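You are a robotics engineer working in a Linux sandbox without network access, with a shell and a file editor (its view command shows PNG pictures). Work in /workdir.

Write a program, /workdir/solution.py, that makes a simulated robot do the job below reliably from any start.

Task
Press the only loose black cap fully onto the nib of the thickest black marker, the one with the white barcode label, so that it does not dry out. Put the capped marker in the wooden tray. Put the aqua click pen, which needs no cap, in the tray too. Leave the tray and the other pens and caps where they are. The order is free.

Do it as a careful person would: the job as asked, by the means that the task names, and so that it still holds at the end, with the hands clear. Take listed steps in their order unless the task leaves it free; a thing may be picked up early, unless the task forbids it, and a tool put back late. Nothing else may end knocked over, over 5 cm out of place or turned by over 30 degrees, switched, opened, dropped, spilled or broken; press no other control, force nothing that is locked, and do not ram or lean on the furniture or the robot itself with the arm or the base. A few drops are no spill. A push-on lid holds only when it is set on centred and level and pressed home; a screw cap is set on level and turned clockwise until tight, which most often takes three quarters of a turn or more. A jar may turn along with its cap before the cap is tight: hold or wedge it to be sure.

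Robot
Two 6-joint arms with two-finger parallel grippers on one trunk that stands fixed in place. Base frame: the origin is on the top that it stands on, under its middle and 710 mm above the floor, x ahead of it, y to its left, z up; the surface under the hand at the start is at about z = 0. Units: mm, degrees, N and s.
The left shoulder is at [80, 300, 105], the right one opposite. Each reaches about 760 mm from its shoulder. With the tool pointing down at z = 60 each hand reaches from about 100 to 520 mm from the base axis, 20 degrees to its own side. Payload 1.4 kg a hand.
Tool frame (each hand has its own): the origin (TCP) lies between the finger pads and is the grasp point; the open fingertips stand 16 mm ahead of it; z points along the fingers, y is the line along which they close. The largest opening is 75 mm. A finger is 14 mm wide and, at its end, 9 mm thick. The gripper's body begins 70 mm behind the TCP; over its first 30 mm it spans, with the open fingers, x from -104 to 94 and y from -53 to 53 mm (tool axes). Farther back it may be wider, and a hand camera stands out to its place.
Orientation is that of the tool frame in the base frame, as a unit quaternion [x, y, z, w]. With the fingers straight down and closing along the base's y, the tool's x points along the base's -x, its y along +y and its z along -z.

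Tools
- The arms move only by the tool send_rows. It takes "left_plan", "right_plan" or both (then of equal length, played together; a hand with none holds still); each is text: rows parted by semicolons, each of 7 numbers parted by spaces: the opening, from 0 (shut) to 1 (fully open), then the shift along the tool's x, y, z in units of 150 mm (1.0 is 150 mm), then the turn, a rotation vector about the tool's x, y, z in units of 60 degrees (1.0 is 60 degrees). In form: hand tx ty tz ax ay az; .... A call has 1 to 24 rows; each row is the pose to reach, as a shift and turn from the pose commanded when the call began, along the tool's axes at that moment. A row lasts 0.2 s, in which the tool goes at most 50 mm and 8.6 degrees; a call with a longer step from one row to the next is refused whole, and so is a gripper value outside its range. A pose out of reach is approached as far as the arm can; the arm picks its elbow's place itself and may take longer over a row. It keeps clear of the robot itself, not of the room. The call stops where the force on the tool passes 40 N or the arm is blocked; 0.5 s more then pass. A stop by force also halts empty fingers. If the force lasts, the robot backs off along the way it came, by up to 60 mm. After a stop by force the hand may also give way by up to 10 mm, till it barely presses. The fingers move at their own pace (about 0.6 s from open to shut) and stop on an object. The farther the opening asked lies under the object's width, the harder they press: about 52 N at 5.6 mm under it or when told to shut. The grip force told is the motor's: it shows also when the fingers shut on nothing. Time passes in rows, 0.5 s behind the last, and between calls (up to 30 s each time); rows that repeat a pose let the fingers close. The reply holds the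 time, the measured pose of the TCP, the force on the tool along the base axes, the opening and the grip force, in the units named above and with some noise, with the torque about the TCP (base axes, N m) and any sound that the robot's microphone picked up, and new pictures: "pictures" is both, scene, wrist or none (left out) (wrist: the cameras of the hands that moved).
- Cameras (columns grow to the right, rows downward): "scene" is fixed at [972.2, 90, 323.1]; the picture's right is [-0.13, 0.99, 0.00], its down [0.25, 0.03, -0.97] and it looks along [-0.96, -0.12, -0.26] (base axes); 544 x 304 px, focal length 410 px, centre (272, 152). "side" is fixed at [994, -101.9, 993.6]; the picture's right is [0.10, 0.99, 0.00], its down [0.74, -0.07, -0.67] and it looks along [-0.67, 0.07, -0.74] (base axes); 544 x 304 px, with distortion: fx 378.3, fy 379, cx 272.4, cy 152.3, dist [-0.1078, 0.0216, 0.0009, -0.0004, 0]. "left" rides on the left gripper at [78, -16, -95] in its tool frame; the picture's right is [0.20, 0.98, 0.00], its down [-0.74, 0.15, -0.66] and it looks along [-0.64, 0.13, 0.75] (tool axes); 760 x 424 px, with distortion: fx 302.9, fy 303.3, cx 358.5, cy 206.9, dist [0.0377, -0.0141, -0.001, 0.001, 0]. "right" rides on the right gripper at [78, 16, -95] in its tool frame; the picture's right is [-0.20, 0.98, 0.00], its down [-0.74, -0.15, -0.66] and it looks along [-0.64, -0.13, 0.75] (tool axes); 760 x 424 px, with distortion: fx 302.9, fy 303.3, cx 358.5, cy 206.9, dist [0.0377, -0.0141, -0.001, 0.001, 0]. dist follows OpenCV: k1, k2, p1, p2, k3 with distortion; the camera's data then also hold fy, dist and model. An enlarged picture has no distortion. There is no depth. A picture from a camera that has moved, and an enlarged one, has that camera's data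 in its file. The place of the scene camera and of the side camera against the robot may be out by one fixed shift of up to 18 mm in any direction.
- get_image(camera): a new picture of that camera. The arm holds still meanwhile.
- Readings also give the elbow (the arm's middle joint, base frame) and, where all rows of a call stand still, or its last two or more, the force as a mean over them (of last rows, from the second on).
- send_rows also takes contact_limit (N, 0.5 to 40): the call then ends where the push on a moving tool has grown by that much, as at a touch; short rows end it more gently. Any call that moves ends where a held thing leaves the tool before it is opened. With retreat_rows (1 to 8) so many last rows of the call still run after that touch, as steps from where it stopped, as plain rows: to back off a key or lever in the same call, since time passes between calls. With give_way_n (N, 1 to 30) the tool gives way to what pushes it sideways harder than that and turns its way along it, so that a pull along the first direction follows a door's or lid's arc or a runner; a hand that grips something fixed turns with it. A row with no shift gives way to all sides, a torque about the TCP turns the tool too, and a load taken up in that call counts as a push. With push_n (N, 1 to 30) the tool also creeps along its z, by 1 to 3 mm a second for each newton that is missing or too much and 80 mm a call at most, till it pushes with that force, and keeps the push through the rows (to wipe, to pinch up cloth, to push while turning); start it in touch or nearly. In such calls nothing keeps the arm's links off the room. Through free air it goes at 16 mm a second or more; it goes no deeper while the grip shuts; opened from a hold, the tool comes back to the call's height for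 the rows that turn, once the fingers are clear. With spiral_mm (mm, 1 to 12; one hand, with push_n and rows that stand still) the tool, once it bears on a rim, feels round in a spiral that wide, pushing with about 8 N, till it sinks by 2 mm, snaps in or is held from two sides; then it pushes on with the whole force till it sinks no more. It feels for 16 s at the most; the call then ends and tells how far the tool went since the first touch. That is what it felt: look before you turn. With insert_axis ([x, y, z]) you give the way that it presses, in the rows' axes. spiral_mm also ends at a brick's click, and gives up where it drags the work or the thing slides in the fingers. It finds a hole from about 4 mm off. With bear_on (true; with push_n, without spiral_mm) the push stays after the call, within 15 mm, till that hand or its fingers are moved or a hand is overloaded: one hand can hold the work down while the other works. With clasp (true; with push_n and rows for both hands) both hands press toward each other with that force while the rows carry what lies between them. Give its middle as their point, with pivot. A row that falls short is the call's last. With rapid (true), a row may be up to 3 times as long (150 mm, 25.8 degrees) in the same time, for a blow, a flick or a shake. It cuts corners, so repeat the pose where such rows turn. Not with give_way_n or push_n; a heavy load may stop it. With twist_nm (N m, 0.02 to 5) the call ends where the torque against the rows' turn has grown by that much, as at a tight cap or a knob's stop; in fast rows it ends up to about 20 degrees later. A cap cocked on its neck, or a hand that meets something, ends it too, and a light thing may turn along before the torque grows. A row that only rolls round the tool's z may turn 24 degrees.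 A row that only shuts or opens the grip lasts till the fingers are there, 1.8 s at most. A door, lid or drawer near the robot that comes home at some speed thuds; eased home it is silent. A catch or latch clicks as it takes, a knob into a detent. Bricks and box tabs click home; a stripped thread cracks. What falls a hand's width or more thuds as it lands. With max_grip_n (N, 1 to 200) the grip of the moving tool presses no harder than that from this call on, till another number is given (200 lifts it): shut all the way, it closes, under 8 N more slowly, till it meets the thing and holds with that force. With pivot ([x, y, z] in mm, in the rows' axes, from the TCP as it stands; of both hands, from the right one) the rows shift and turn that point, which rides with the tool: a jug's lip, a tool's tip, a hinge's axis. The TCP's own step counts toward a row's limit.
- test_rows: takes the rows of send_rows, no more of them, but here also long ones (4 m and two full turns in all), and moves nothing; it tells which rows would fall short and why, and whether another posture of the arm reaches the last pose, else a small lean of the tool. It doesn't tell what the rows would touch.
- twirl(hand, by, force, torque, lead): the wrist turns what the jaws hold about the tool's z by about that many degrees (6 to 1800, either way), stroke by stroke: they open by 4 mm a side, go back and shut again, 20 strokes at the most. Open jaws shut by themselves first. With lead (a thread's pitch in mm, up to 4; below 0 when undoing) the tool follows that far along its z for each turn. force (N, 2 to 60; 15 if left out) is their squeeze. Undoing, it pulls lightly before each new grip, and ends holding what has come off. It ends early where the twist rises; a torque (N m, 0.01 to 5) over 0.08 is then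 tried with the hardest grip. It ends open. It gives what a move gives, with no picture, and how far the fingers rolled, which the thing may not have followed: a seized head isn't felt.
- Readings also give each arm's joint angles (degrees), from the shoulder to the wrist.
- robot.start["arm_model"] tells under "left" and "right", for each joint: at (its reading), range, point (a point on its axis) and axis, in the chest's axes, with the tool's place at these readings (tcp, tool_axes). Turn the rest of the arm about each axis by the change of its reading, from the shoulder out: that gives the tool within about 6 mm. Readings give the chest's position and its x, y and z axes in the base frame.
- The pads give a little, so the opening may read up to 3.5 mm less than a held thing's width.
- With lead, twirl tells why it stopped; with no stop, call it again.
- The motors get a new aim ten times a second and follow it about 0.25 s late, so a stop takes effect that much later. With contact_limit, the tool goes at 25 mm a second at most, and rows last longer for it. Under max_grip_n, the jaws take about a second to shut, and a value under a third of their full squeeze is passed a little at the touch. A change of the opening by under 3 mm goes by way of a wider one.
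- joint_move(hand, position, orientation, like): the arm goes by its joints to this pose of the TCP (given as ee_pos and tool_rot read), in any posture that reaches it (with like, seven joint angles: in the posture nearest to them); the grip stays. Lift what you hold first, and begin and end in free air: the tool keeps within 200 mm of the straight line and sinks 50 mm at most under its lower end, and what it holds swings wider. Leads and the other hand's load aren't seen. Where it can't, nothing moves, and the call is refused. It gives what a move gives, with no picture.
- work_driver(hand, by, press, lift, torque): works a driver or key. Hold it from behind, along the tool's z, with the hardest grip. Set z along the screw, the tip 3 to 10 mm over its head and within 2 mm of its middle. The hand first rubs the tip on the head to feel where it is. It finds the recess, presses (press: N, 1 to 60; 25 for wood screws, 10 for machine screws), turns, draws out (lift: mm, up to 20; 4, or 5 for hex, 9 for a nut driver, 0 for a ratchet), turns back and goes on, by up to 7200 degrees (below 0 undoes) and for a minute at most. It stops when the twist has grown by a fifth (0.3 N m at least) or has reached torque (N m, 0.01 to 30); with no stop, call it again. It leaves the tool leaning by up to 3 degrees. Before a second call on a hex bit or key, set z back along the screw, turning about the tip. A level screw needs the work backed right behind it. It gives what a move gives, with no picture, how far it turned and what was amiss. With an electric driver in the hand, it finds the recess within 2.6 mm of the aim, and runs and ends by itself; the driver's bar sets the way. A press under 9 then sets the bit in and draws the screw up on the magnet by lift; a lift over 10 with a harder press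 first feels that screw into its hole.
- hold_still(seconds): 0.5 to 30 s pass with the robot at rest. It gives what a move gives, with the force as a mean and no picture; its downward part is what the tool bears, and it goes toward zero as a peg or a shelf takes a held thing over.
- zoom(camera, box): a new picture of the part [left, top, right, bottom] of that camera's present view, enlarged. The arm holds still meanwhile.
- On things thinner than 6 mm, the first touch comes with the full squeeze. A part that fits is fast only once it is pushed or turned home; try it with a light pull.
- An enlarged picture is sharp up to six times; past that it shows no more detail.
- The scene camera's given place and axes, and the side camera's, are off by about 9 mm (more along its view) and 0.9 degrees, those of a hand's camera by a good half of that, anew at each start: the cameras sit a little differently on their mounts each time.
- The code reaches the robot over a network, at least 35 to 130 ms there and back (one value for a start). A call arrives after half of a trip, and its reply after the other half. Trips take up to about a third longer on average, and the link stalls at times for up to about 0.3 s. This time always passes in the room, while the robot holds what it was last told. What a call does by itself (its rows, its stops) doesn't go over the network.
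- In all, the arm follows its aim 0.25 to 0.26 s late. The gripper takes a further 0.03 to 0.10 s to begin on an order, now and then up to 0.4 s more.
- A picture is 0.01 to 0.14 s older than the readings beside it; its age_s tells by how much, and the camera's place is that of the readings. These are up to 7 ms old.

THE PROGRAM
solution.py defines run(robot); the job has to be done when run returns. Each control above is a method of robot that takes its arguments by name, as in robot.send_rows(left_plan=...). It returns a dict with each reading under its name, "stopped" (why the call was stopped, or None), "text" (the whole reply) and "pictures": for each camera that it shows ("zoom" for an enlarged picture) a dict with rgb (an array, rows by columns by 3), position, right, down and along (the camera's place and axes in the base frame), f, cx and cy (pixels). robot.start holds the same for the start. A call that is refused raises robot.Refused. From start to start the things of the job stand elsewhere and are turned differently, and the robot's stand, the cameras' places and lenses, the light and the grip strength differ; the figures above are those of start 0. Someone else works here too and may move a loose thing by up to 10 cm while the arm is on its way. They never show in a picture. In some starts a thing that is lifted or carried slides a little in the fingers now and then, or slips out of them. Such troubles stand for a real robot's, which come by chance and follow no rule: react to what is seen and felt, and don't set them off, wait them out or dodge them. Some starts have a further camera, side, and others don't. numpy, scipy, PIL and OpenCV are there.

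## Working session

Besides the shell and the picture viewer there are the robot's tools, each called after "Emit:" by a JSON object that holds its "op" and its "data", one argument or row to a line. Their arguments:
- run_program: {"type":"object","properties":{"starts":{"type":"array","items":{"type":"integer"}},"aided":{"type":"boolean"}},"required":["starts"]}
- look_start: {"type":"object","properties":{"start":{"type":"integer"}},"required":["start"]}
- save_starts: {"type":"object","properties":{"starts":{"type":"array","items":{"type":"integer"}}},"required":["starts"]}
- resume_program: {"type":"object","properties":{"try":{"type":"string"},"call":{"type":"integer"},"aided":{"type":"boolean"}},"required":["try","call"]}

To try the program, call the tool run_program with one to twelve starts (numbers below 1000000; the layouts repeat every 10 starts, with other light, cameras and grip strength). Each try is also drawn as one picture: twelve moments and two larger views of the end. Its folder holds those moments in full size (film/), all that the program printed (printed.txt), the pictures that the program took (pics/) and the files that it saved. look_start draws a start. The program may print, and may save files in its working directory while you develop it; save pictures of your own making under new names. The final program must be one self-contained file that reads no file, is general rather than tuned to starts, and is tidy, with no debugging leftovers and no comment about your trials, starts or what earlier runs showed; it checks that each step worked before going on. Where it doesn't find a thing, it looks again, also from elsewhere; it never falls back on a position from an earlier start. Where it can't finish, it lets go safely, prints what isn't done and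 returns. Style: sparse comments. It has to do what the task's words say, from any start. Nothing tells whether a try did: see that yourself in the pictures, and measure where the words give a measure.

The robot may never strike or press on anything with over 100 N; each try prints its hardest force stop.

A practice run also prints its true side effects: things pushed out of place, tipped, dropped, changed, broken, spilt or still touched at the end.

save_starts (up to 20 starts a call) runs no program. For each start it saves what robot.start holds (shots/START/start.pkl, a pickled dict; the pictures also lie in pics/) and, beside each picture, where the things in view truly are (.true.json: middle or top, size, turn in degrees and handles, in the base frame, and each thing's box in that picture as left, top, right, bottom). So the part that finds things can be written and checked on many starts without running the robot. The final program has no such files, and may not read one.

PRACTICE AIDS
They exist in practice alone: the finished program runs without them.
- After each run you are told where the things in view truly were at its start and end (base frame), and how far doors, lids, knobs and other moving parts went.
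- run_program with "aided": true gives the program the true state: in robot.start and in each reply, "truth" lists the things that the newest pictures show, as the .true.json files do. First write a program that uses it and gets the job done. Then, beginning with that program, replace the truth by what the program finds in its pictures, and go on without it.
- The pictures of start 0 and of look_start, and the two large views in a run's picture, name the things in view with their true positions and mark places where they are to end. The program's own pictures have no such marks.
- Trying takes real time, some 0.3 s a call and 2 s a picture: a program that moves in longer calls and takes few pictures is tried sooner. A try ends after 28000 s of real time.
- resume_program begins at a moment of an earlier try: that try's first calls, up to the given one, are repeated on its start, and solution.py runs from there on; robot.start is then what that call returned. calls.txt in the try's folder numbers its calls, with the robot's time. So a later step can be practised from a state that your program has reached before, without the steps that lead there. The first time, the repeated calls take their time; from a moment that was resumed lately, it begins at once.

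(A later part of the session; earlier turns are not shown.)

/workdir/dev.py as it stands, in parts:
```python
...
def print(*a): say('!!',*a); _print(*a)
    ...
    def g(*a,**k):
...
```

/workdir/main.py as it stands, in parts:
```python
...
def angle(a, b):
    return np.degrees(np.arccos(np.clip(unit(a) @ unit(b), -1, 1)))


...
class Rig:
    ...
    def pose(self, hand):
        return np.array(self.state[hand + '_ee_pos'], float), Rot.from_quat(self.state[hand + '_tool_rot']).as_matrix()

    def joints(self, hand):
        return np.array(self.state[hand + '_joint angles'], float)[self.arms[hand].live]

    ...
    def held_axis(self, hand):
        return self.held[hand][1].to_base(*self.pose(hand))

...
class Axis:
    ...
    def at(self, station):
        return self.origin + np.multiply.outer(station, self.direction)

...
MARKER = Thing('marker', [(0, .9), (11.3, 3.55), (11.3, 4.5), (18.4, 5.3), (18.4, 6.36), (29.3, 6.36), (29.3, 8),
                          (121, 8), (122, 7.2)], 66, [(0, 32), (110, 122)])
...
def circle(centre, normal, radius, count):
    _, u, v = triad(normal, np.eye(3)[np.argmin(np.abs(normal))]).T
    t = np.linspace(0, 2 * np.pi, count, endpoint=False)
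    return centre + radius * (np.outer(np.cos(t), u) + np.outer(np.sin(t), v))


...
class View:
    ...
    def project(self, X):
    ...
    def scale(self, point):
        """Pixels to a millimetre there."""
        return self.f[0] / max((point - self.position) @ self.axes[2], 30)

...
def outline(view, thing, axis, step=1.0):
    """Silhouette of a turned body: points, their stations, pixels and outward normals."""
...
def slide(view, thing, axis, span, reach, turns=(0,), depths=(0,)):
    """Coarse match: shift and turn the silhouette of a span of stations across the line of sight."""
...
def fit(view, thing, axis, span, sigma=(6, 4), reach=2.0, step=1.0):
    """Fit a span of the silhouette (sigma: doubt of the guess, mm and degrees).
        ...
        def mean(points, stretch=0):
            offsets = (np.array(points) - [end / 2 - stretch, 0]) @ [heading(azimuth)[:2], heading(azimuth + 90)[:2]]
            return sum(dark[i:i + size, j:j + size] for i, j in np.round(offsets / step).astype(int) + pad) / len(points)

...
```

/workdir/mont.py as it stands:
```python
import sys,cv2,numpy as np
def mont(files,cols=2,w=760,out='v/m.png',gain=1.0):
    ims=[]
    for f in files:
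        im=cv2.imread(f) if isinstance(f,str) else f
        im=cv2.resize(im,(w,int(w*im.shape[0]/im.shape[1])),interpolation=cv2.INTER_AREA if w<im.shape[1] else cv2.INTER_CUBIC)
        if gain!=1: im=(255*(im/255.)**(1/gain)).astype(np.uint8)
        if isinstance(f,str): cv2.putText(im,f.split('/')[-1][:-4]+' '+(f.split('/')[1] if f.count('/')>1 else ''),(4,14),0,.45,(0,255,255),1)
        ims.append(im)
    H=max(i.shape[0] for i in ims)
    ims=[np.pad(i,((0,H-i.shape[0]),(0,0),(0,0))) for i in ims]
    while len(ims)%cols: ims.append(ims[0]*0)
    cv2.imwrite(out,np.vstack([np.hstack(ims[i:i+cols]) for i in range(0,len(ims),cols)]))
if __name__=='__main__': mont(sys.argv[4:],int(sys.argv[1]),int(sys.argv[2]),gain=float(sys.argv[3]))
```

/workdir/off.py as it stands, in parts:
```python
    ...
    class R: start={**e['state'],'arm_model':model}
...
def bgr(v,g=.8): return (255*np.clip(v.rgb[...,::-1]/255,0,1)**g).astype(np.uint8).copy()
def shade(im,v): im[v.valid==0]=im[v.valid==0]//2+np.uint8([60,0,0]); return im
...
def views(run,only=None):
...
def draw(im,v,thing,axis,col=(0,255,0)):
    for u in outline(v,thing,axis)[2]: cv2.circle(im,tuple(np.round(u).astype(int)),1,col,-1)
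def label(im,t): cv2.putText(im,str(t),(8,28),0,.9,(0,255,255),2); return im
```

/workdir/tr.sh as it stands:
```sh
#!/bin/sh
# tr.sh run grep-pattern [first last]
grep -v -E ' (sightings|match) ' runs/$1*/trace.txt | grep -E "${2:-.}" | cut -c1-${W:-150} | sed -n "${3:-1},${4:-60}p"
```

View /workdir/v/m.png

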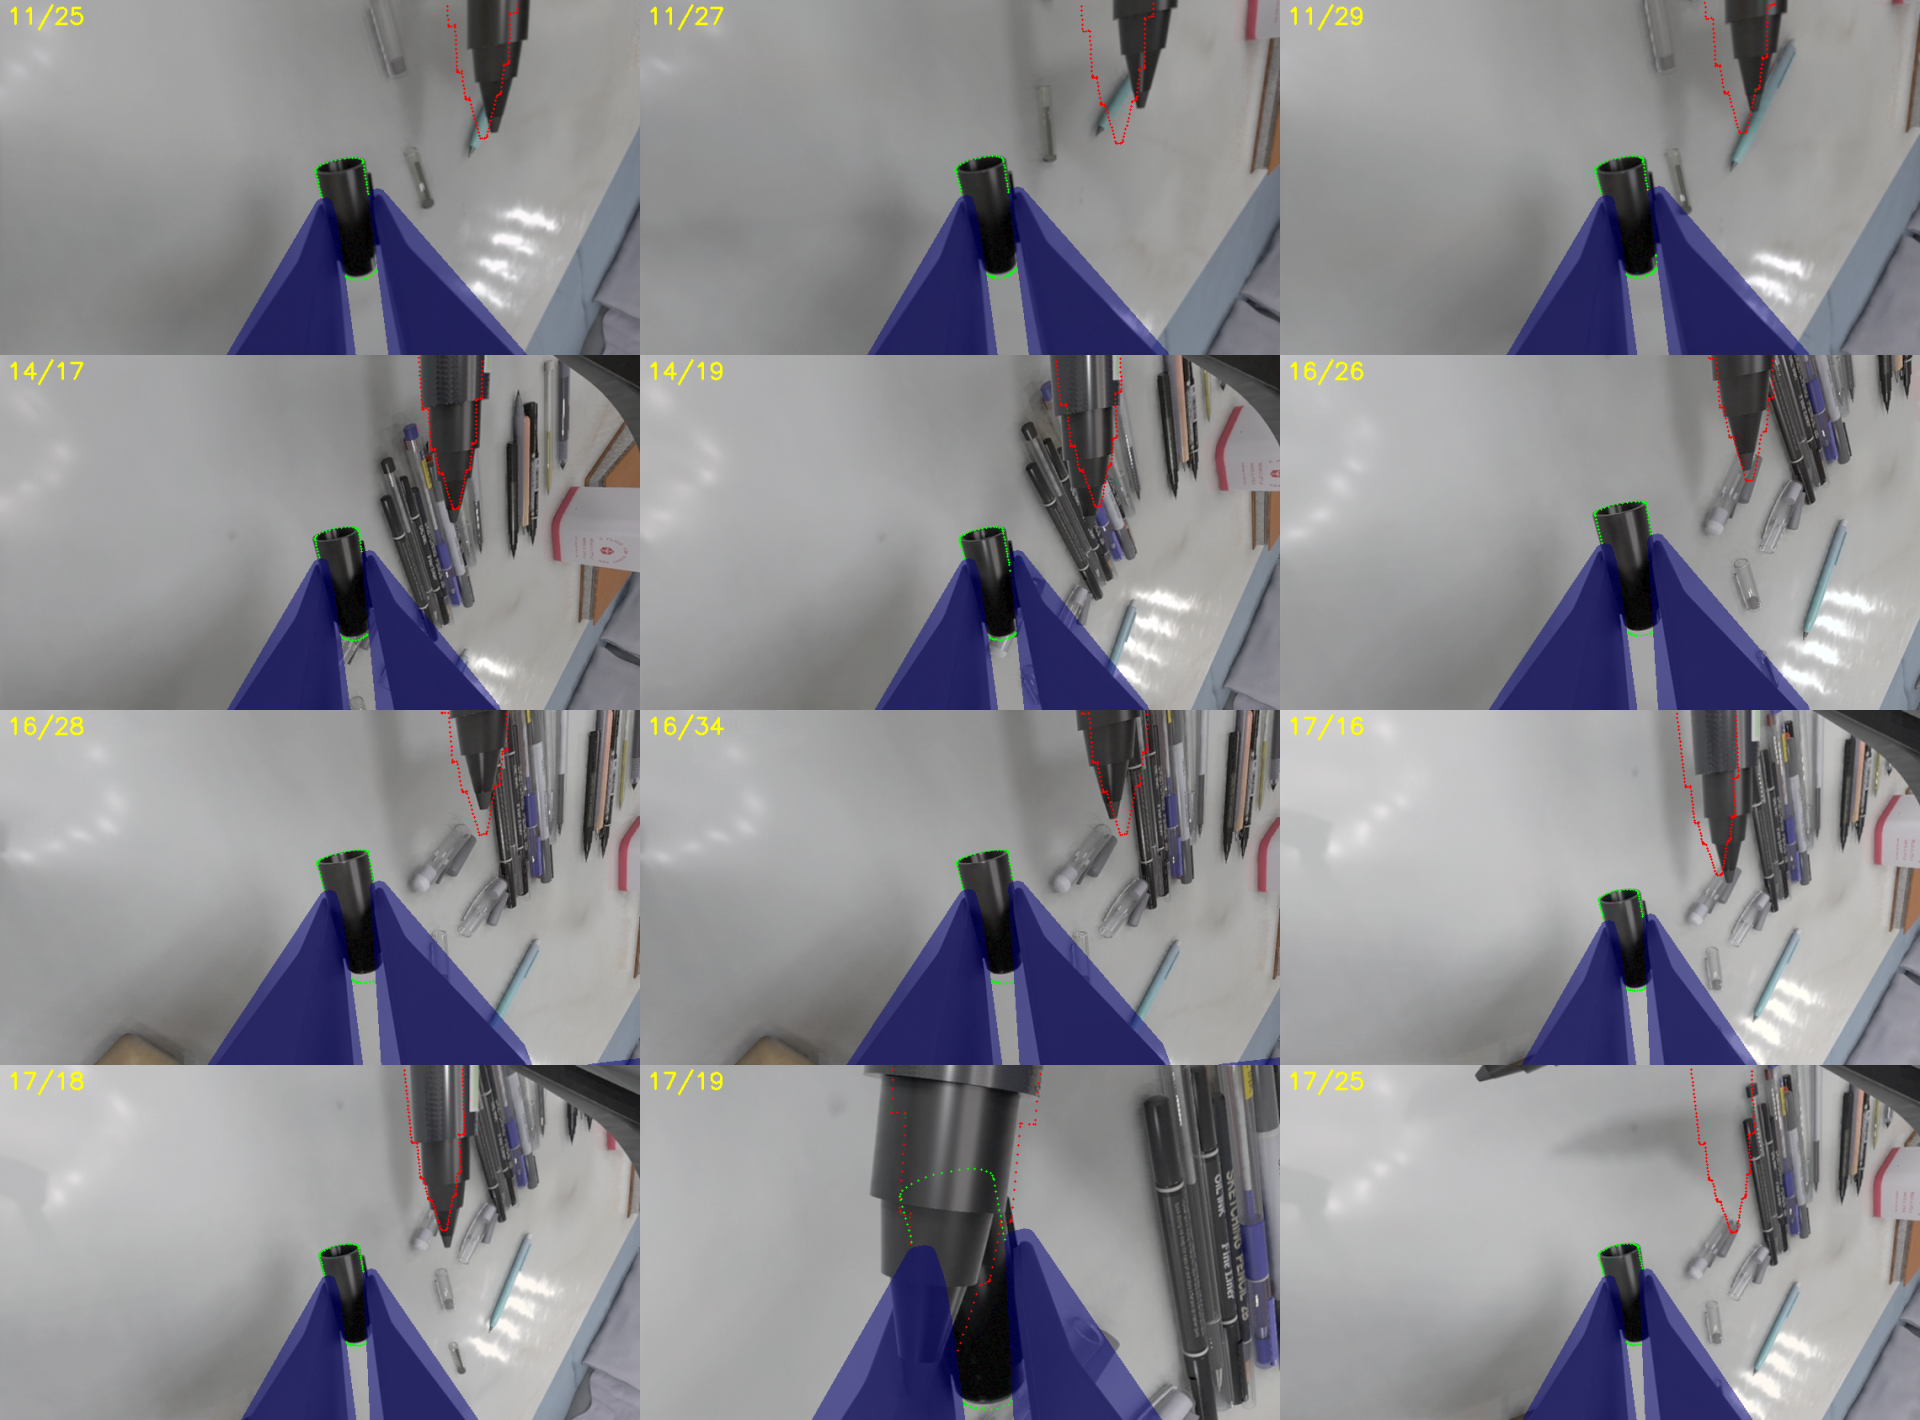

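```bash
cd /workdir; cat > t9.py <<'E'
from off import *
ims=[]
for r,ks in [('11',[25,27,29]),('14',[17]),('16',[26,28]),('17',[16,18])]:
    V=views('012_start'+r,ks)
    for k in ks:
        v=V[k-1]; im=shade(bgr(v,.6),v); g=v.rig.held_axis('left'); reach=30; span=(0,40)
        a=slide(v,MARKER,g,span,reach,(-10,-5,0,5,10),np.linspace(-reach,reach,5)); draw(im,v,MARKER,a,(0,0,255))
        a,S,good=fit(v,MARKER,a,span,(reach,6),2.0,.5); draw(im,v,MARKER,a)
        print(r,k,good[S<32].sum(),good[S<32].mean().round(2),v.rig.pose('right')[1].T@(a.origin-g.origin),angle(a.direction,g.direction).round(), v.scale(a.origin).round(1))
        ims.append(label(im[:300,380:700].copy(),r+'/%d'%k))
mont(ims,4,480)
E
python3 t9.py
```

```text
11 25 88 0.46 [-8.7  8.5 17.2] 7.0 3.6
11 27 92 0.52 [-1.6 12.5 21.2] 7.0 3.7
11 29 88 0.47 [-4.5  8.4 19.6] 5.0 3.6
14 17 85 0.45 [-15.    2.5  15.1] 3.0 3.2
16 26 79 0.41 [-10.1   4.8  26.4] 1.0 3.6
16 28 64 0.36 [-6.6  7.4 28.1] 2.0 3.6
17 16 101 0.54 [-14.8   5.9  14.4] 5.0 3.0
17 18 99 0.53 [-16.1   2.8  10.9] 8.0 3.0
```

View /workdir/v/m.png

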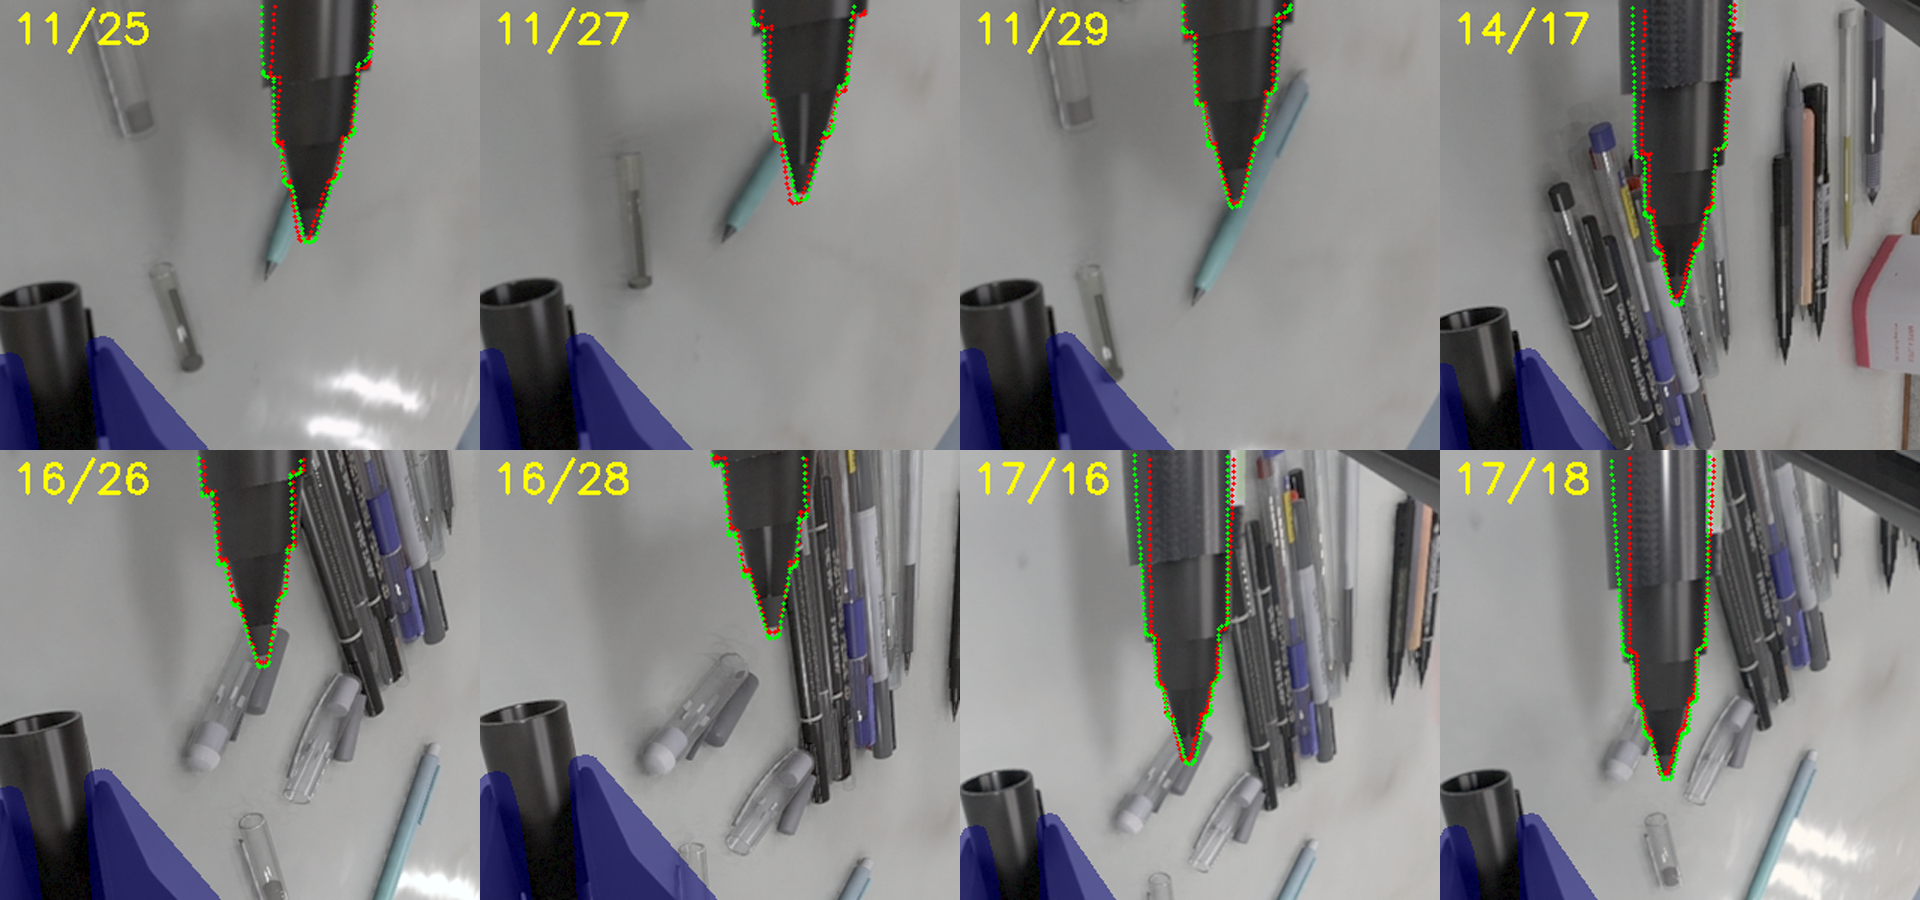

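```bash
cd /workdir; cat > t9.py <<'E'
from off import *
ims=[]
for r,ks in [('012_start11',[25]),('012_start17',[16]),('012_start16',[34,35]),('012_start14',[19,20])]:
    V=views(r,ks)
    for k in ks:
        v=V[k-1]; g=v.rig.held_axis('left'); reach=30; span=(0,40)
        a=slide(v,MARKER,g,span,reach,(-10,-5,0,5,10),np.linspace(-reach,reach,5))
        a,S,good=fit(v,MARKER,a,span,(reach,6),2.0,.5)
        print(r,k,good[S<32].sum(),good[S<32].mean().round(2),v.rig.pose('right')[1].T@(a.origin-g.origin),angle(a.direction,g.direction).round(), v.scale(a.origin).round(1))
        c=v.project(a.at(20)); s=v.scale(a.at(20)); K=15/s
        M=np.array([[K,0,200-K*c[0]],[0,K,450-K*c[1]]]); im=cv2.warpAffine(bgr(v,.55),M,(400,800),flags=cv2.INTER_CUBIC)
        for u in outline(v,MARKER,a)[2]: cv2.circle(im,tuple(np.round(M@np.r_[u,1]).astype(int)),1,(0,255,0),-1)
        ims.append(label(im,r[-2:]+'/%d'%k))
mont(ims,6,320)
E
python3 t9.py
```

```text
012_start11 25 88 0.46 [-8.7  8.5 17.2] 7.0 3.6
012_start17 16 101 0.54 [-14.8   5.9  14.4] 5.0 3.0
012_start16 34 102 0.78 [ 10.2  -5.5 -12.7] 1.0 5.3
012_start16 35 79 0.41 [-7.7 -7.9 32.8] 3.0 4.7
012_start14 19 144 0.75 [  0.1  -4.6 -11.1] 5.0 4.2
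012_start14 20 163 0.86 [  2.3  -3.1 -14.7] 5.0 5.6
```

View /workdir/v/m.png

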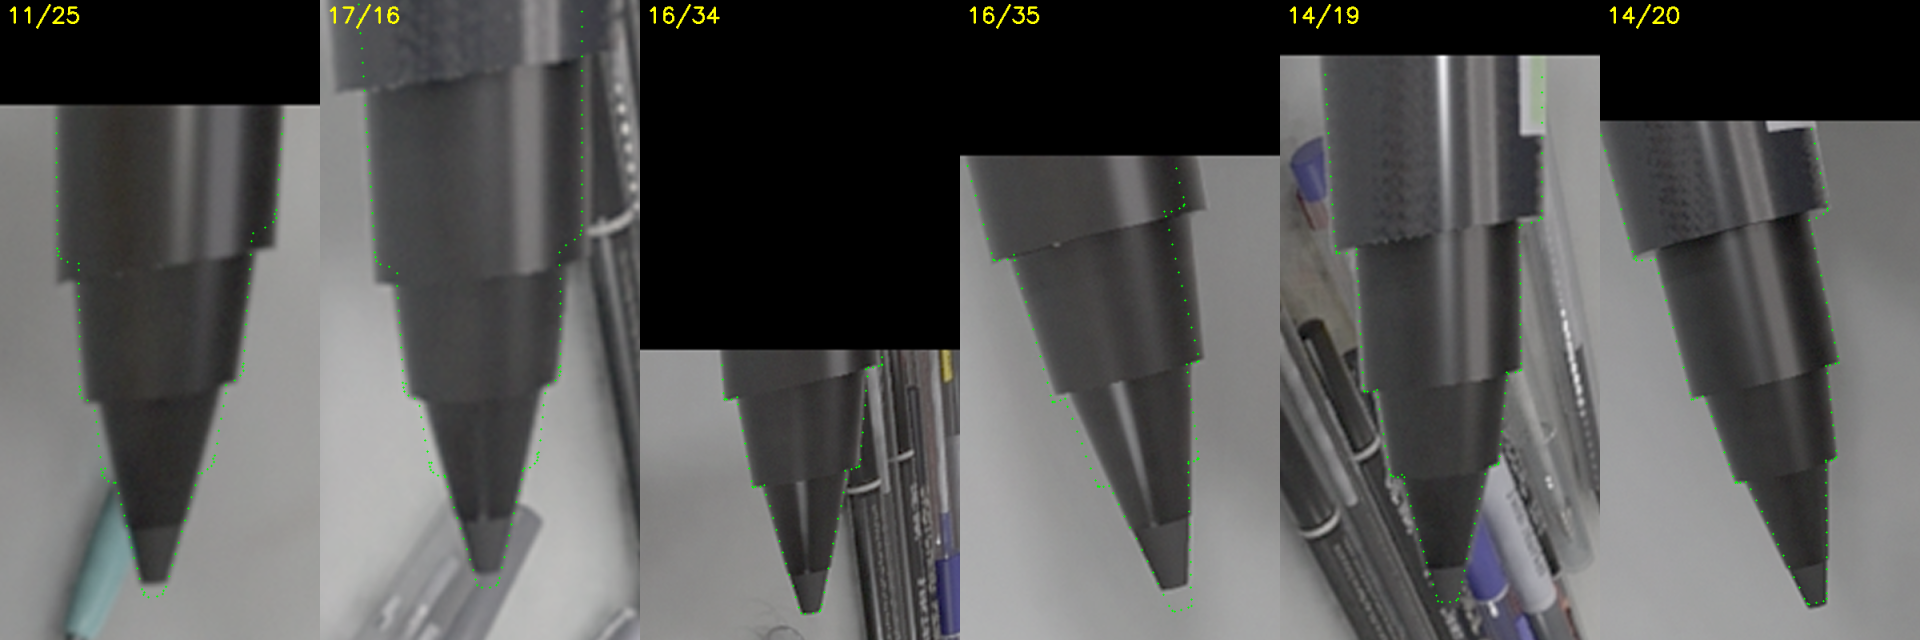

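```bash
cd /workdir; echo == 13; ./tr.sh 012_start13 . 1 32; echo == 12;  grep -n -B12 -m1 'not where' runs/012_start12/trace.txt | cut -c1-120; echo == 10;  grep -n -B6 'not where' runs/012_start10/trace.txt | cut -c1-120; echo == 18;  grep -n -B14 -m1 'out of reach$' runs/012_start18/trace.txt | cut -c1-120
```

```text
== 13
    0 c0   p0   > survey 
   43 c24  p7   > put_cap_on 0
   43 c24  p7    > find cap ..
   50 c29  p9     examine cap Ax([161 -43  13] az177 el0)
   50 c29  p9    find  -> Ax([161 -43  13] az177 el0)
   50 c29  p9    > pick cap right [-1. -0.  0.] 0
   54 c32  p10    look_down Ax([158 -48  12] az177 el0)
   55 c34  p11    look_down Ax([157 -49  13] az177 el0)
   58 c36  p11    touch_down 0.3 z=22.1 F=[-1.0, -0.5, 1.4]
   59 c37  p11    grip right 0 gap 15.2 f 52
   61 c38  p11   pick  -> True
   61 c38  p11   > find marker ..
   65 c42  p13    examine marker Ax([125 103  11] az90 el0)
   65 c42  p13   find  -> Ax([125 103  11] az90 el0)
   65 c42  p13   > pick marker left [ 1.  0. -0.] 0
   68 c44  p13    TEXT ["left hand out of reach, approached as far as the arm can: row 3 (row 3: the arm would meet the robot's body; short by 14.0 mm
   69 c45  p14    look_down Ax([125 102  10] az90 el0)
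   69 c46  p14    TEXT ["left hand out of reach, approached as far as the arm can: row 1 (row 1: the arm would meet the robot's body; short by 17.0 mm
   73 c47  p15    look_down Ax([125 102  11] az90 el0)
   73 c48  p15    TEXT ["left hand out of reach, approached as far as the arm can: row 1 (row 1: the arm would meet the robot's body; short by 7.0 mm 
   75 c49  p15     TEXT ["left hand out of reach, approached as far as the arm can: row 1 (row 1: the arm would meet the robot's body; short by 4.0 mm
   76 c50  p15     TEXT ["left hand out of reach, approached as far as the arm can: row 1 (row 1: the arm would meet the robot's body; short by 4.0 mm
   76 c51  p15     TEXT ["left hand out of reach, approached as far as the arm can: row 2 (row 2: the arm would meet the robot's body; short by 6.0 mm
   77 c52  p15     TEXT ["left hand out of reach, approached as far as the arm can: row 2 (row 2: the arm would meet the robot's body; short by 6.0 mm
   78 c52  p15    touch_down 51.8 z=70.8 F=[-0.4, -0.4, 0.5]
   78 c52  p15   pick  -> False
   78 c52  p15   > find marker ..
   80 c56  p17    examine marker Ax([123 103  11] az90 el0)
   80 c56  p17   find  -> Ax([123 103  11] az90 el0)
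   80 c56  p17   > pick marker left [ 1.  0. -0.] 0
   85 c58  p17    TEXT ["left hand out of reach, approached as far as the arm can: row 3 (row 3: the arm would meet the robot's body; short by 19.0 mm
   86 c59  p18    look_down Ax([125 103  10] az90 el0)
== 12
150-  276 c176 p56     sightings aqua pen [[0.94 Ax([427 144   5] az-69 el0)]]
151-  276 c176 p56    examine aqua pen Ax([427 144   5] az-69 el0)
152-  276 c176 p56   find  -> Ax([427 144   5] az-69 el0)
153-  276 c176 p56   > pick aqua pen left [-0.8 -0.   0.6] 0
154-  278 c179 p57     sightings aqua pen [[0.93 Ax([432 138   5] az-69 el0)]]
155-  278 c179 p57    look_down Ax([432 138   5] az-69 el0)
156-  280 c181 p58     sightings aqua pen [[0.84 Ax([468  37   5] az110 el0)]]
157-  280 c181 p58    look_down Ax([432 135   5] az-70 el-0)
158-  283 c183 p58    touch_down -4.5 z=10.0 F=[-0.8, -0.3, 0.8]
159-  285 c184 p58    grip left 0 gap 7.6 f 51
160-  287 c185 p58   pick  -> True
161-  293 c189 p59   sightings tray []
162:  293 c189 p59  !! Setback: the tray is not where it was
== 10
114-  202 c145 p45    look_down Ax([446 115   5] az-71 el0)
115-  206 c147 p45    touch_down 1.6 z=17.1 F=[-1.7, 0.8, -0.1]
116-  207 c148 p45    grip left 0 gap 7.8 f 52
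117-  208 c149 p45   pick  -> True
118-  213 c152 p46   sightings tray [[0.86 Ax([ 240 -314   11] az98 el1)]]
119-  215 c154 p47   sightings tray []
120:  217 c155 p47  !! Setback: the tray is not where it was
121:  217 c155 p47  > recover the tray is not where it was
--
129-  233 c168 p50    TEXT ['left hand out of reach, approached as far as the arm can: row 3 (row 3: the arm would meet 
130-  234 c169 p50    TEXT ['left hand out of reach, approached as far as the arm can: row 1 (row 1: the arm would meet 
131-  235 c170 p50    TEXT ['left hand out of reach, approached as far as the arm can: row 1 (row 1: the arm would meet 
132-  236 c170 p50   touch_down 15.5 z=35.6 F=[0.1, -1.1, 0.2]
133-  240 c174 p51   sightings tray [[0.85 Ax([ 238 -315   14] az98 el0)]]
134-  242 c176 p52   sightings tray []
135:  244 c177 p52  !! Setback: the tray is not where it was
136:  244 c177 p52  > recover the tray is not where it was
== 18
62-  106 c78  p27   drive to 31 F6.0: depth 35.0 off [-0.4  1.2  1.9] ang 1.2 Fm 4.7 -4.1 gaps 15.3 15.1
63-  107 c80  p28   drive to 31 F8.0: depth 36.6 off [-0.4  1.6  2.1] ang 1.6 Fm 8.8 -7.1 gaps 15.3 15.1
64-  107 c81  p28    TEXT ['heard: snap']
65-  108 c82  p29   drive to 31 F10.0: depth 38.6 off [-0.7  1.4  3.4] ang 2.0 Fm 8.4 -10.1 gaps 15.3 15.1
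66-  110 c84  p30   drive to 29 F0.0: depth 29.6 off [ 0.  -0.3 -0.1] ang 0.6 Fm 0.2 1.3 gaps 15.3 15.1
67-  112 c86  p31   drive to 29 F-3.0: depth 26.6 off [ 0.1 -0.6 -0.6] ang 0.6 Fm -0.7 0.3 gaps 15.3 15.1
68-  113 c88  p32   drive to 27 F0.0: depth 28.4 off [ 0.  -0.2 -0.2] ang 0.6 Fm -3.1 0.2 gaps 15.3 15.1
69-  114 c89  p32   grip right 42 gap 42.1 f 0
70-  119 c92  p32  > stow capped marker
71-  119 c92  p32   > find tray
72-  121 c95  p33     sightings tray [[1.00 Ax([ 341 -203    9] az23 el1)]]
73-  121 c95  p33    examine tray Ax([ 341 -203   11] az23 el0)
74-  121 c95  p33   find  -> Ax([ 341 -203   11] az23 el0)
75-  128 c99  p34   sightings tray [[1.00 Ax([ 337 -215   25] az23 el-0)]]
76:  128 c99  p34  !! Setback: the tray has moved out of reach
```

```bash
cd /workdir; grep -h TEXT runs/012*/trace.txt | grep -o "row [0-9]*: [^;]*" | sed 's/row [0-9]*: //' | sort | uniq -c; grep -c "robot's body" runs/012*/trace.txt; cat > t9.py <<'E'
from off import *
ims=[]
for r,ks in [('12',[59]),('10',[46,47]),('18',[34]),('13',[14,15])]:
    V=views('012_start'+r,ks)
    for k in ks:
        v=V[k-1]; im=shade(bgr(v,.6),v); ims.append(label(im,r+'/%d'%k)); p,R=v.rig.pose(v.hand); print(r,k,v.hand,p,R[:,0].round(2)*10,R[:,2].round(2)*10,v.rig.joints(v.hand))
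mont(ims,3,640)
E
python3 t9.py; ls runs/012_start13/ runs/012_start13/film; sed -n 44,47p runs/012_start13/calls.txt | cut -c1-300
```

```text
      3 joint 6 at its end (1 is at the shoulder)
     35 the arm would meet the other arm
    506 the arm would meet the robot's body
runs/012_start10/trace.txt:0
runs/012_start11/trace.txt:1
runs/012_start12/trace.txt:0
runs/012_start13/trace.txt:505
runs/012_start14/trace.txt:0
runs/012_start16/trace.txt:0
runs/012_start17/trace.txt:0
runs/012_start18/trace.txt:0
runs/012_start19/trace.txt:0
12 59 left [ 236.5 -253.1   73.5] [-2.5  8.  -5.5] [ 1.7 -5.2 -8.4] [72.3 55.1 39.1 52.5 89.9 -0.1]
10 46 left [ 204.6 -209.9   79.8] [-1.5  9.  -4.1] [ 0.7 -4.  -9.1] [73.8 50.6 43.  62.4 87.4 -5.9]
10 47 left [ 204.1 -211.2   51. ] [-1.4  9.1 -4. ] [ 0.6 -4.  -9.2] [73.9 50.5 49.6 56.5 87.  -6.8]
18 34 left [ 414.2 -148.9   74.1] [-8.7 -4.5 -1.9] [ 3.1 -2.1 -9.3] [49.2 62.5 23.  72.9 95.8 73.4]
13 14 left [125.2 187.3  71.3] [-0.1 10.   0. ] [  0.   0. -10.] [ 67.5 -22.  134.5  67.7  90.2 -22.1]
13 15 left [125.  187.1  70.9] [-0.1 10.   0.1] [ -0.    0.1 -10. ] [ 67.6 -21.8 134.5  67.6  90.2 -22. ]
runs/012_start13/:
calls.txt
film
film.png
log.pkl
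pics
printed.txt
solution.py
trace.txt

runs/012_start13/film:
00_0s.png
01_38s.png
02_91s.png
03_133s.png
04_189s.png
05_295s.png
06_410s.png
07_628s.png
08_738s.png
09_863s.png
10_1066s.png
11_1243s.png
44 69.3 s send_rows
45 69.4 s zoom
46 72.9 s send_rows
47 73.0 s zoom
```

View /workdir/v/m.png

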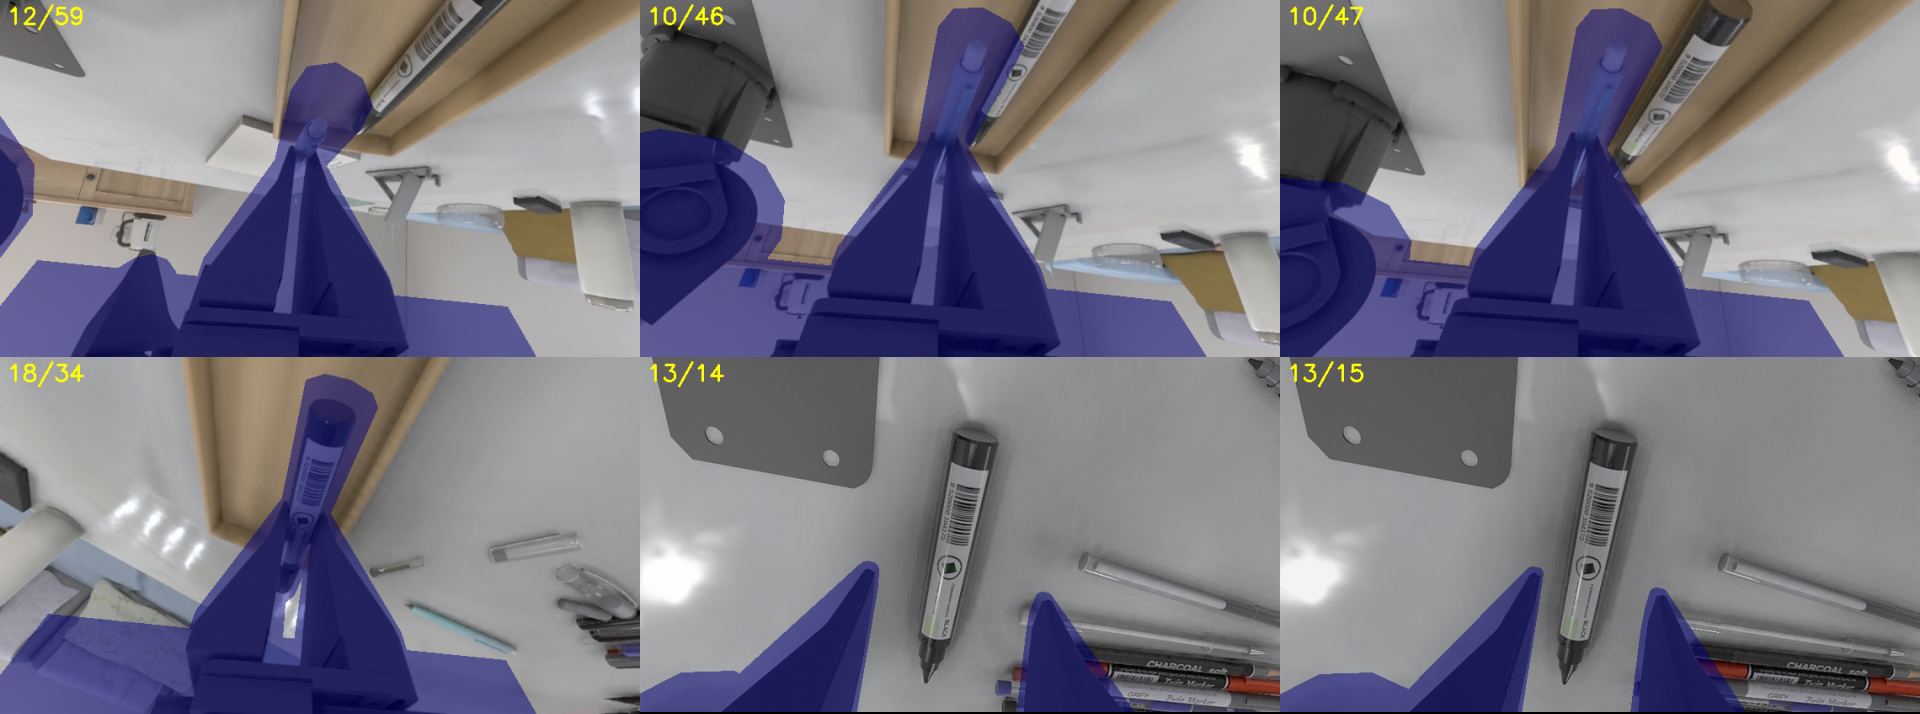

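```bash
cd /workdir; for s in 12 16 19; do echo == $s; ./tr.sh 012_start$s . 1 400 | grep -B4 -A9 'slipped from' | grep -v recover | cut -c1-135 | head -34; done; ./tr.sh 012_start19 . 1 400 | grep -B5 -m1 'row 1 steps'
```

```text
== 12
   86 c50  p14    grip left 0 gap 15.0 f 51
   87 c51  p14   pick  -> True
   87 c51  p14   capping_line 0 -> Ax([200 -45  67] az160 el0)
   87 c52  p14   TEXT ['stopped in row 3 (left hand): the held thing left the tool; the commanded pose is now the measured one']
   88 c52  p14  !! Setback: the marker slipped from the left hand
   88 c52  p14  > put_cap_on 1
   88 c52  p14   > find marker ..
   90 c56  p16    examine marker Ax([176 127   5] az90 el0)
   90 c56  p16   find  -> Ax([176 127   5] az90 el0)
   90 c56  p16   > pick marker left [ 1.   0.  -0.2] 0
   96 c59  p17    look_down Ax([181 125   5] az90 el0)
   99 c61  p18    look_down None
  102 c62  p18   pick  -> False
  102 c62  p18   > find marker ..
== 16
   64 c37  p10    grip right 0 gap 15.0 f 51
   65 c38  p10   pick  -> True
   65 c38  p10   > find marker ..
   65 c39  p10     TEXT ['stopped in row 3 (right hand): the held thing left the tool; the commanded pose is now the measured one']
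   66 c39  p10  !! Setback: the cap slipped from the right hand
   66 c39  p10  > put_cap_on 1
   66 c39  p10   > find cap ..
   68 c42  p11    examine cap None
   78 c49  p14    examine cap Ax([299 -49  11] az-177 el0)
   78 c49  p14   find  -> Ax([299 -49  11] az-177 el0)
   78 c49  p14   > pick cap left [ 1.  0. -0.] 0
   85 c52  p15    look_down Ax([302 -41  13] az177 el0)
   87 c54  p16    look_down Ax([302 -42  13] az176 el0)
   90 c56  p16    touch_down -1.2 z=20.6 F=[-0.7, 0.2, 1.1]
--
  239 c176 p53    examine tray Ax([ 299 -232    9] az13 el0)
  239 c176 p53   find  -> Ax([ 299 -232    9] az13 el0)
  239 c176 p53   > lay_aside left ..
  247 c181 p53     TEXT ['stopped in row 3 (left hand): the held thing left the tool; the commanded pose is now the measured one']
  249 c181 p53  !! Setback: the capped marker slipped from the left hand
  250 c182 p53  > stow capped marker
  250 c182 p53   > find tray
  251 c184 p54    examine tray Ax([ 299 -232    9] az13 el0)
  251 c184 p54   find  -> Ax([ 299 -232    9] az13 el0)
  251 c184 p54   > find capped marker ..
  259 c189 p56    examine capped marker Ax([ 219 -106   10] az105 el0)
  259 c189 p56   find  -> Ax([ 219 -106   10] az105 el0)
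  259 c189 p56   > pick capped marker right [-1. -0.  0.] 0
  264 c192 p57    look_down Ax([ 218 -106   10] az105 el0)
== 19
   97 c66  p20    grip left 0 gap 14.9 f 59
   98 c67  p20   pick  -> True
   98 c67  p20   capping_line 0 -> Ax([ 215 -165   67] az160 el0)
   98 c68  p20   TEXT ['stopped in row 14 (right hand): the held thing left the tool; the commanded pose is now the measured one']
  101 c68  p20  !! Setback: the cap slipped from the right hand
  101 c68  p20  > put_cap_on 1
  101 c68  p20   > find cap ..
  110 c75  p24    examine cap None
  120 c82  p27    examine cap None
  129 c86  p29    examine cap None
  141 c94  p32    examine cap None
  145 c97  p34    examine cap None
  180 c117 p42    examine cap None
  198 c128 p47    examine cap None
  375 c225 p83    TEXT ['right hand out of reach, approached as far as the arm can: row 1 (row 1: the arm would meet the other arm; short by 24.0 mm a
  376 c226 p83    TEXT ['right hand out of reach, approached as far as the arm can: row 1 (row 1: the arm would meet the other arm; short by 22.0 mm a
  377 c228 p84    TEXT ['left hand out of reach, approached as far as the arm can: row 5 (row 5: the arm would meet the other arm; short by 8.0 mm and
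  388 c234 p86    examine cap None
  392 c236 p86    TEXT ['left hand out of reach, approached as far as the arm can: row 5 (row 5: the arm would meet the other arm; short by 7.0 mm and
  393 c236 p86  !! Setback: row 1 steps farther than a row can; nothing moved
```

```bash
cd /workdir; grep -E 'sightings cap' runs/012_start19/trace.txt | head -24 | cut -c1-100; W=120 ./tr.sh 012_start17 . 1 400 | sed -n '28,50p'
```

```text
    7 c7   p1    sightings cap [[0.69 Ax([433 264   1] az161 el-7)]]
   13 c9   p2    sightings cap [[0.52 Ax([353 261   7] az160 el0)]]
   20 c12  p3    sightings cap [[0.90 Ax([220 -80   9] az177 el-3)]]
   46 c29  p8      sightings cap [[0.95 Ax([214 -54   8] az-178 el-3)]]
  105 c71  p21     sightings cap [[0.68 Ax([ 269 -139   -1] az-157 el2)]]
  110 c74  p23     sightings cap [[0.62 Ax([ 230 -148    2] az-12 el-0)]]
  115 c78  p25    sightings cap [[0.71 Ax([ 263 -135   15] az-142 el0)]]
  120 c81  p26     sightings cap [[0.62 Ax([ 234 -156    7] az25 el0)]]
  126 c84  p28     sightings cap [[0.41782007 Ax([ 437 -439    7] az90 el0)]]
  129 c86  p29     sightings cap [[0.38 Ax([ 421 -445    7] az65 el0)]]
  137 c90  p30    sightings cap [[1.00 Ax([ 229 -156   16] az34 el5)]]
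  141 c93  p31     sightings cap [[0.6185242 Ax([ 235 -156    7] az25 el0)]]
  145 c96  p33     sightings cap [[0.6157989 Ax([ 234 -155    7] az25 el0)]]
  151 c100 p35    sightings cap [[0.56 Ax([243 128   4] az-86 el-3)]]
  156 c103 p36     sightings cap [[0.67 Ax([271 131  18] az179 el-4)]]
  162 c107 p38     sightings cap [[0.61 Ax([310  51  -4] az-65 el0)]]
  167 c110 p39     sightings cap [[0.55 Ax([310 135   7] az160 el0)]]
  172 c113 p40     sightings cap [[0.67 Ax([281 108   5] az-178 el0)]]
  176 c115 p41     sightings cap [[0.54 Ax([311  13   7] az100 el0)]]
  180 c117 p42     sightings cap [[0.60 Ax([304 133  25] az172 el-9)]]
  187 c121 p43    sightings cap [[0.88 Ax([ 275 -141    5] az-169 el2)]]
  194 c124 p44     sightings cap [[0.610736 Ax([ 266 -153    7] az175 el0)]]
  198 c127 p46     sightings cap [[0.62 Ax([ 265 -157    7] az165 el0)]]
  205 c131 p48    sightings cap [[0.43 Ax([ 249 -156    7] az70 el0)]]
  100 c62  p17   see_cap True Ax([22  0 12] az-180 el-15)
  106 c67  p18   see_nib False depth -1.7 off [-0.4 37.8  0.4] ang 0.6
  108 c68  p18  !! Setback: cap and nib are not seen well
  108 c68  p18  > recover cap and nib are not seen well
  108 c68  p18  > put_cap_on 2
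  108 c68  p18   capping_line 2 -> Ax([200 -30  67] az170 el0)
  110 c71  p19   see_cap False Ax([22  0 12] az-180 el-15)
  110 c71  p19   > lay_aside right ..
  123 c76  p19    touch_down 4.0 z=16.9 F=[0.2, -0.6, -0.3]
  124 c77  p19    grip right 28 gap 28.0 f 0
  125 c78  p19  !! Setback: the cap is not held well
  125 c78  p19  > recover the cap is not held well
  125 c78  p19  > put_cap_on 3
  125 c78  p19   > find cap ..
  130 c83  p21    examine cap Ax([194 -41   9] az120 el0)
  130 c83  p21   find  -> Ax([194 -41   9] az120 el0)
  130 c83  p21   > pick cap right [-1.  -0.  -0.3] 0
  137 c86  p22    look_down Ax([194 -47   7] az120 el0)
  138 c88  p23    look_down Ax([195 -47   8] az120 el0)
  142 c90  p23    touch_down 0.3 z=16.7 F=[-0.4, -0.4, 1.3]
  142 c91  p23    grip right 0 gap 14.3 f 53
  144 c92  p23   pick  -> True
  144 c92  p23   capping_line 3 -> Ax([215 -90  67] az160 el0)
```

```bash
cd /workdir; cat > t9.py <<'E'
from off import *
ims=[]; ks=[21,22,23,24,27,30,32,43,46]
V=views('012_start19',ks)
for k in ks:
    v=V[k-1]; im=shade(bgr(v,.6),v)
    if v.e['box'] is None:
        c=np.clip(v.project(np.array([246,-153,19.])).astype(int),[95,53],[665,371]); im=cv2.resize(im[c[1]-53:c[1]+53,c[0]-95:c[0]+95],(760,424),interpolation=cv2.INTER_CUBIC)
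    ims.append(label(im,'%d %s'%(k,v.hand)))
mont(ims,3,500)
E
python3 t9.py
```

```text
(no output)
```

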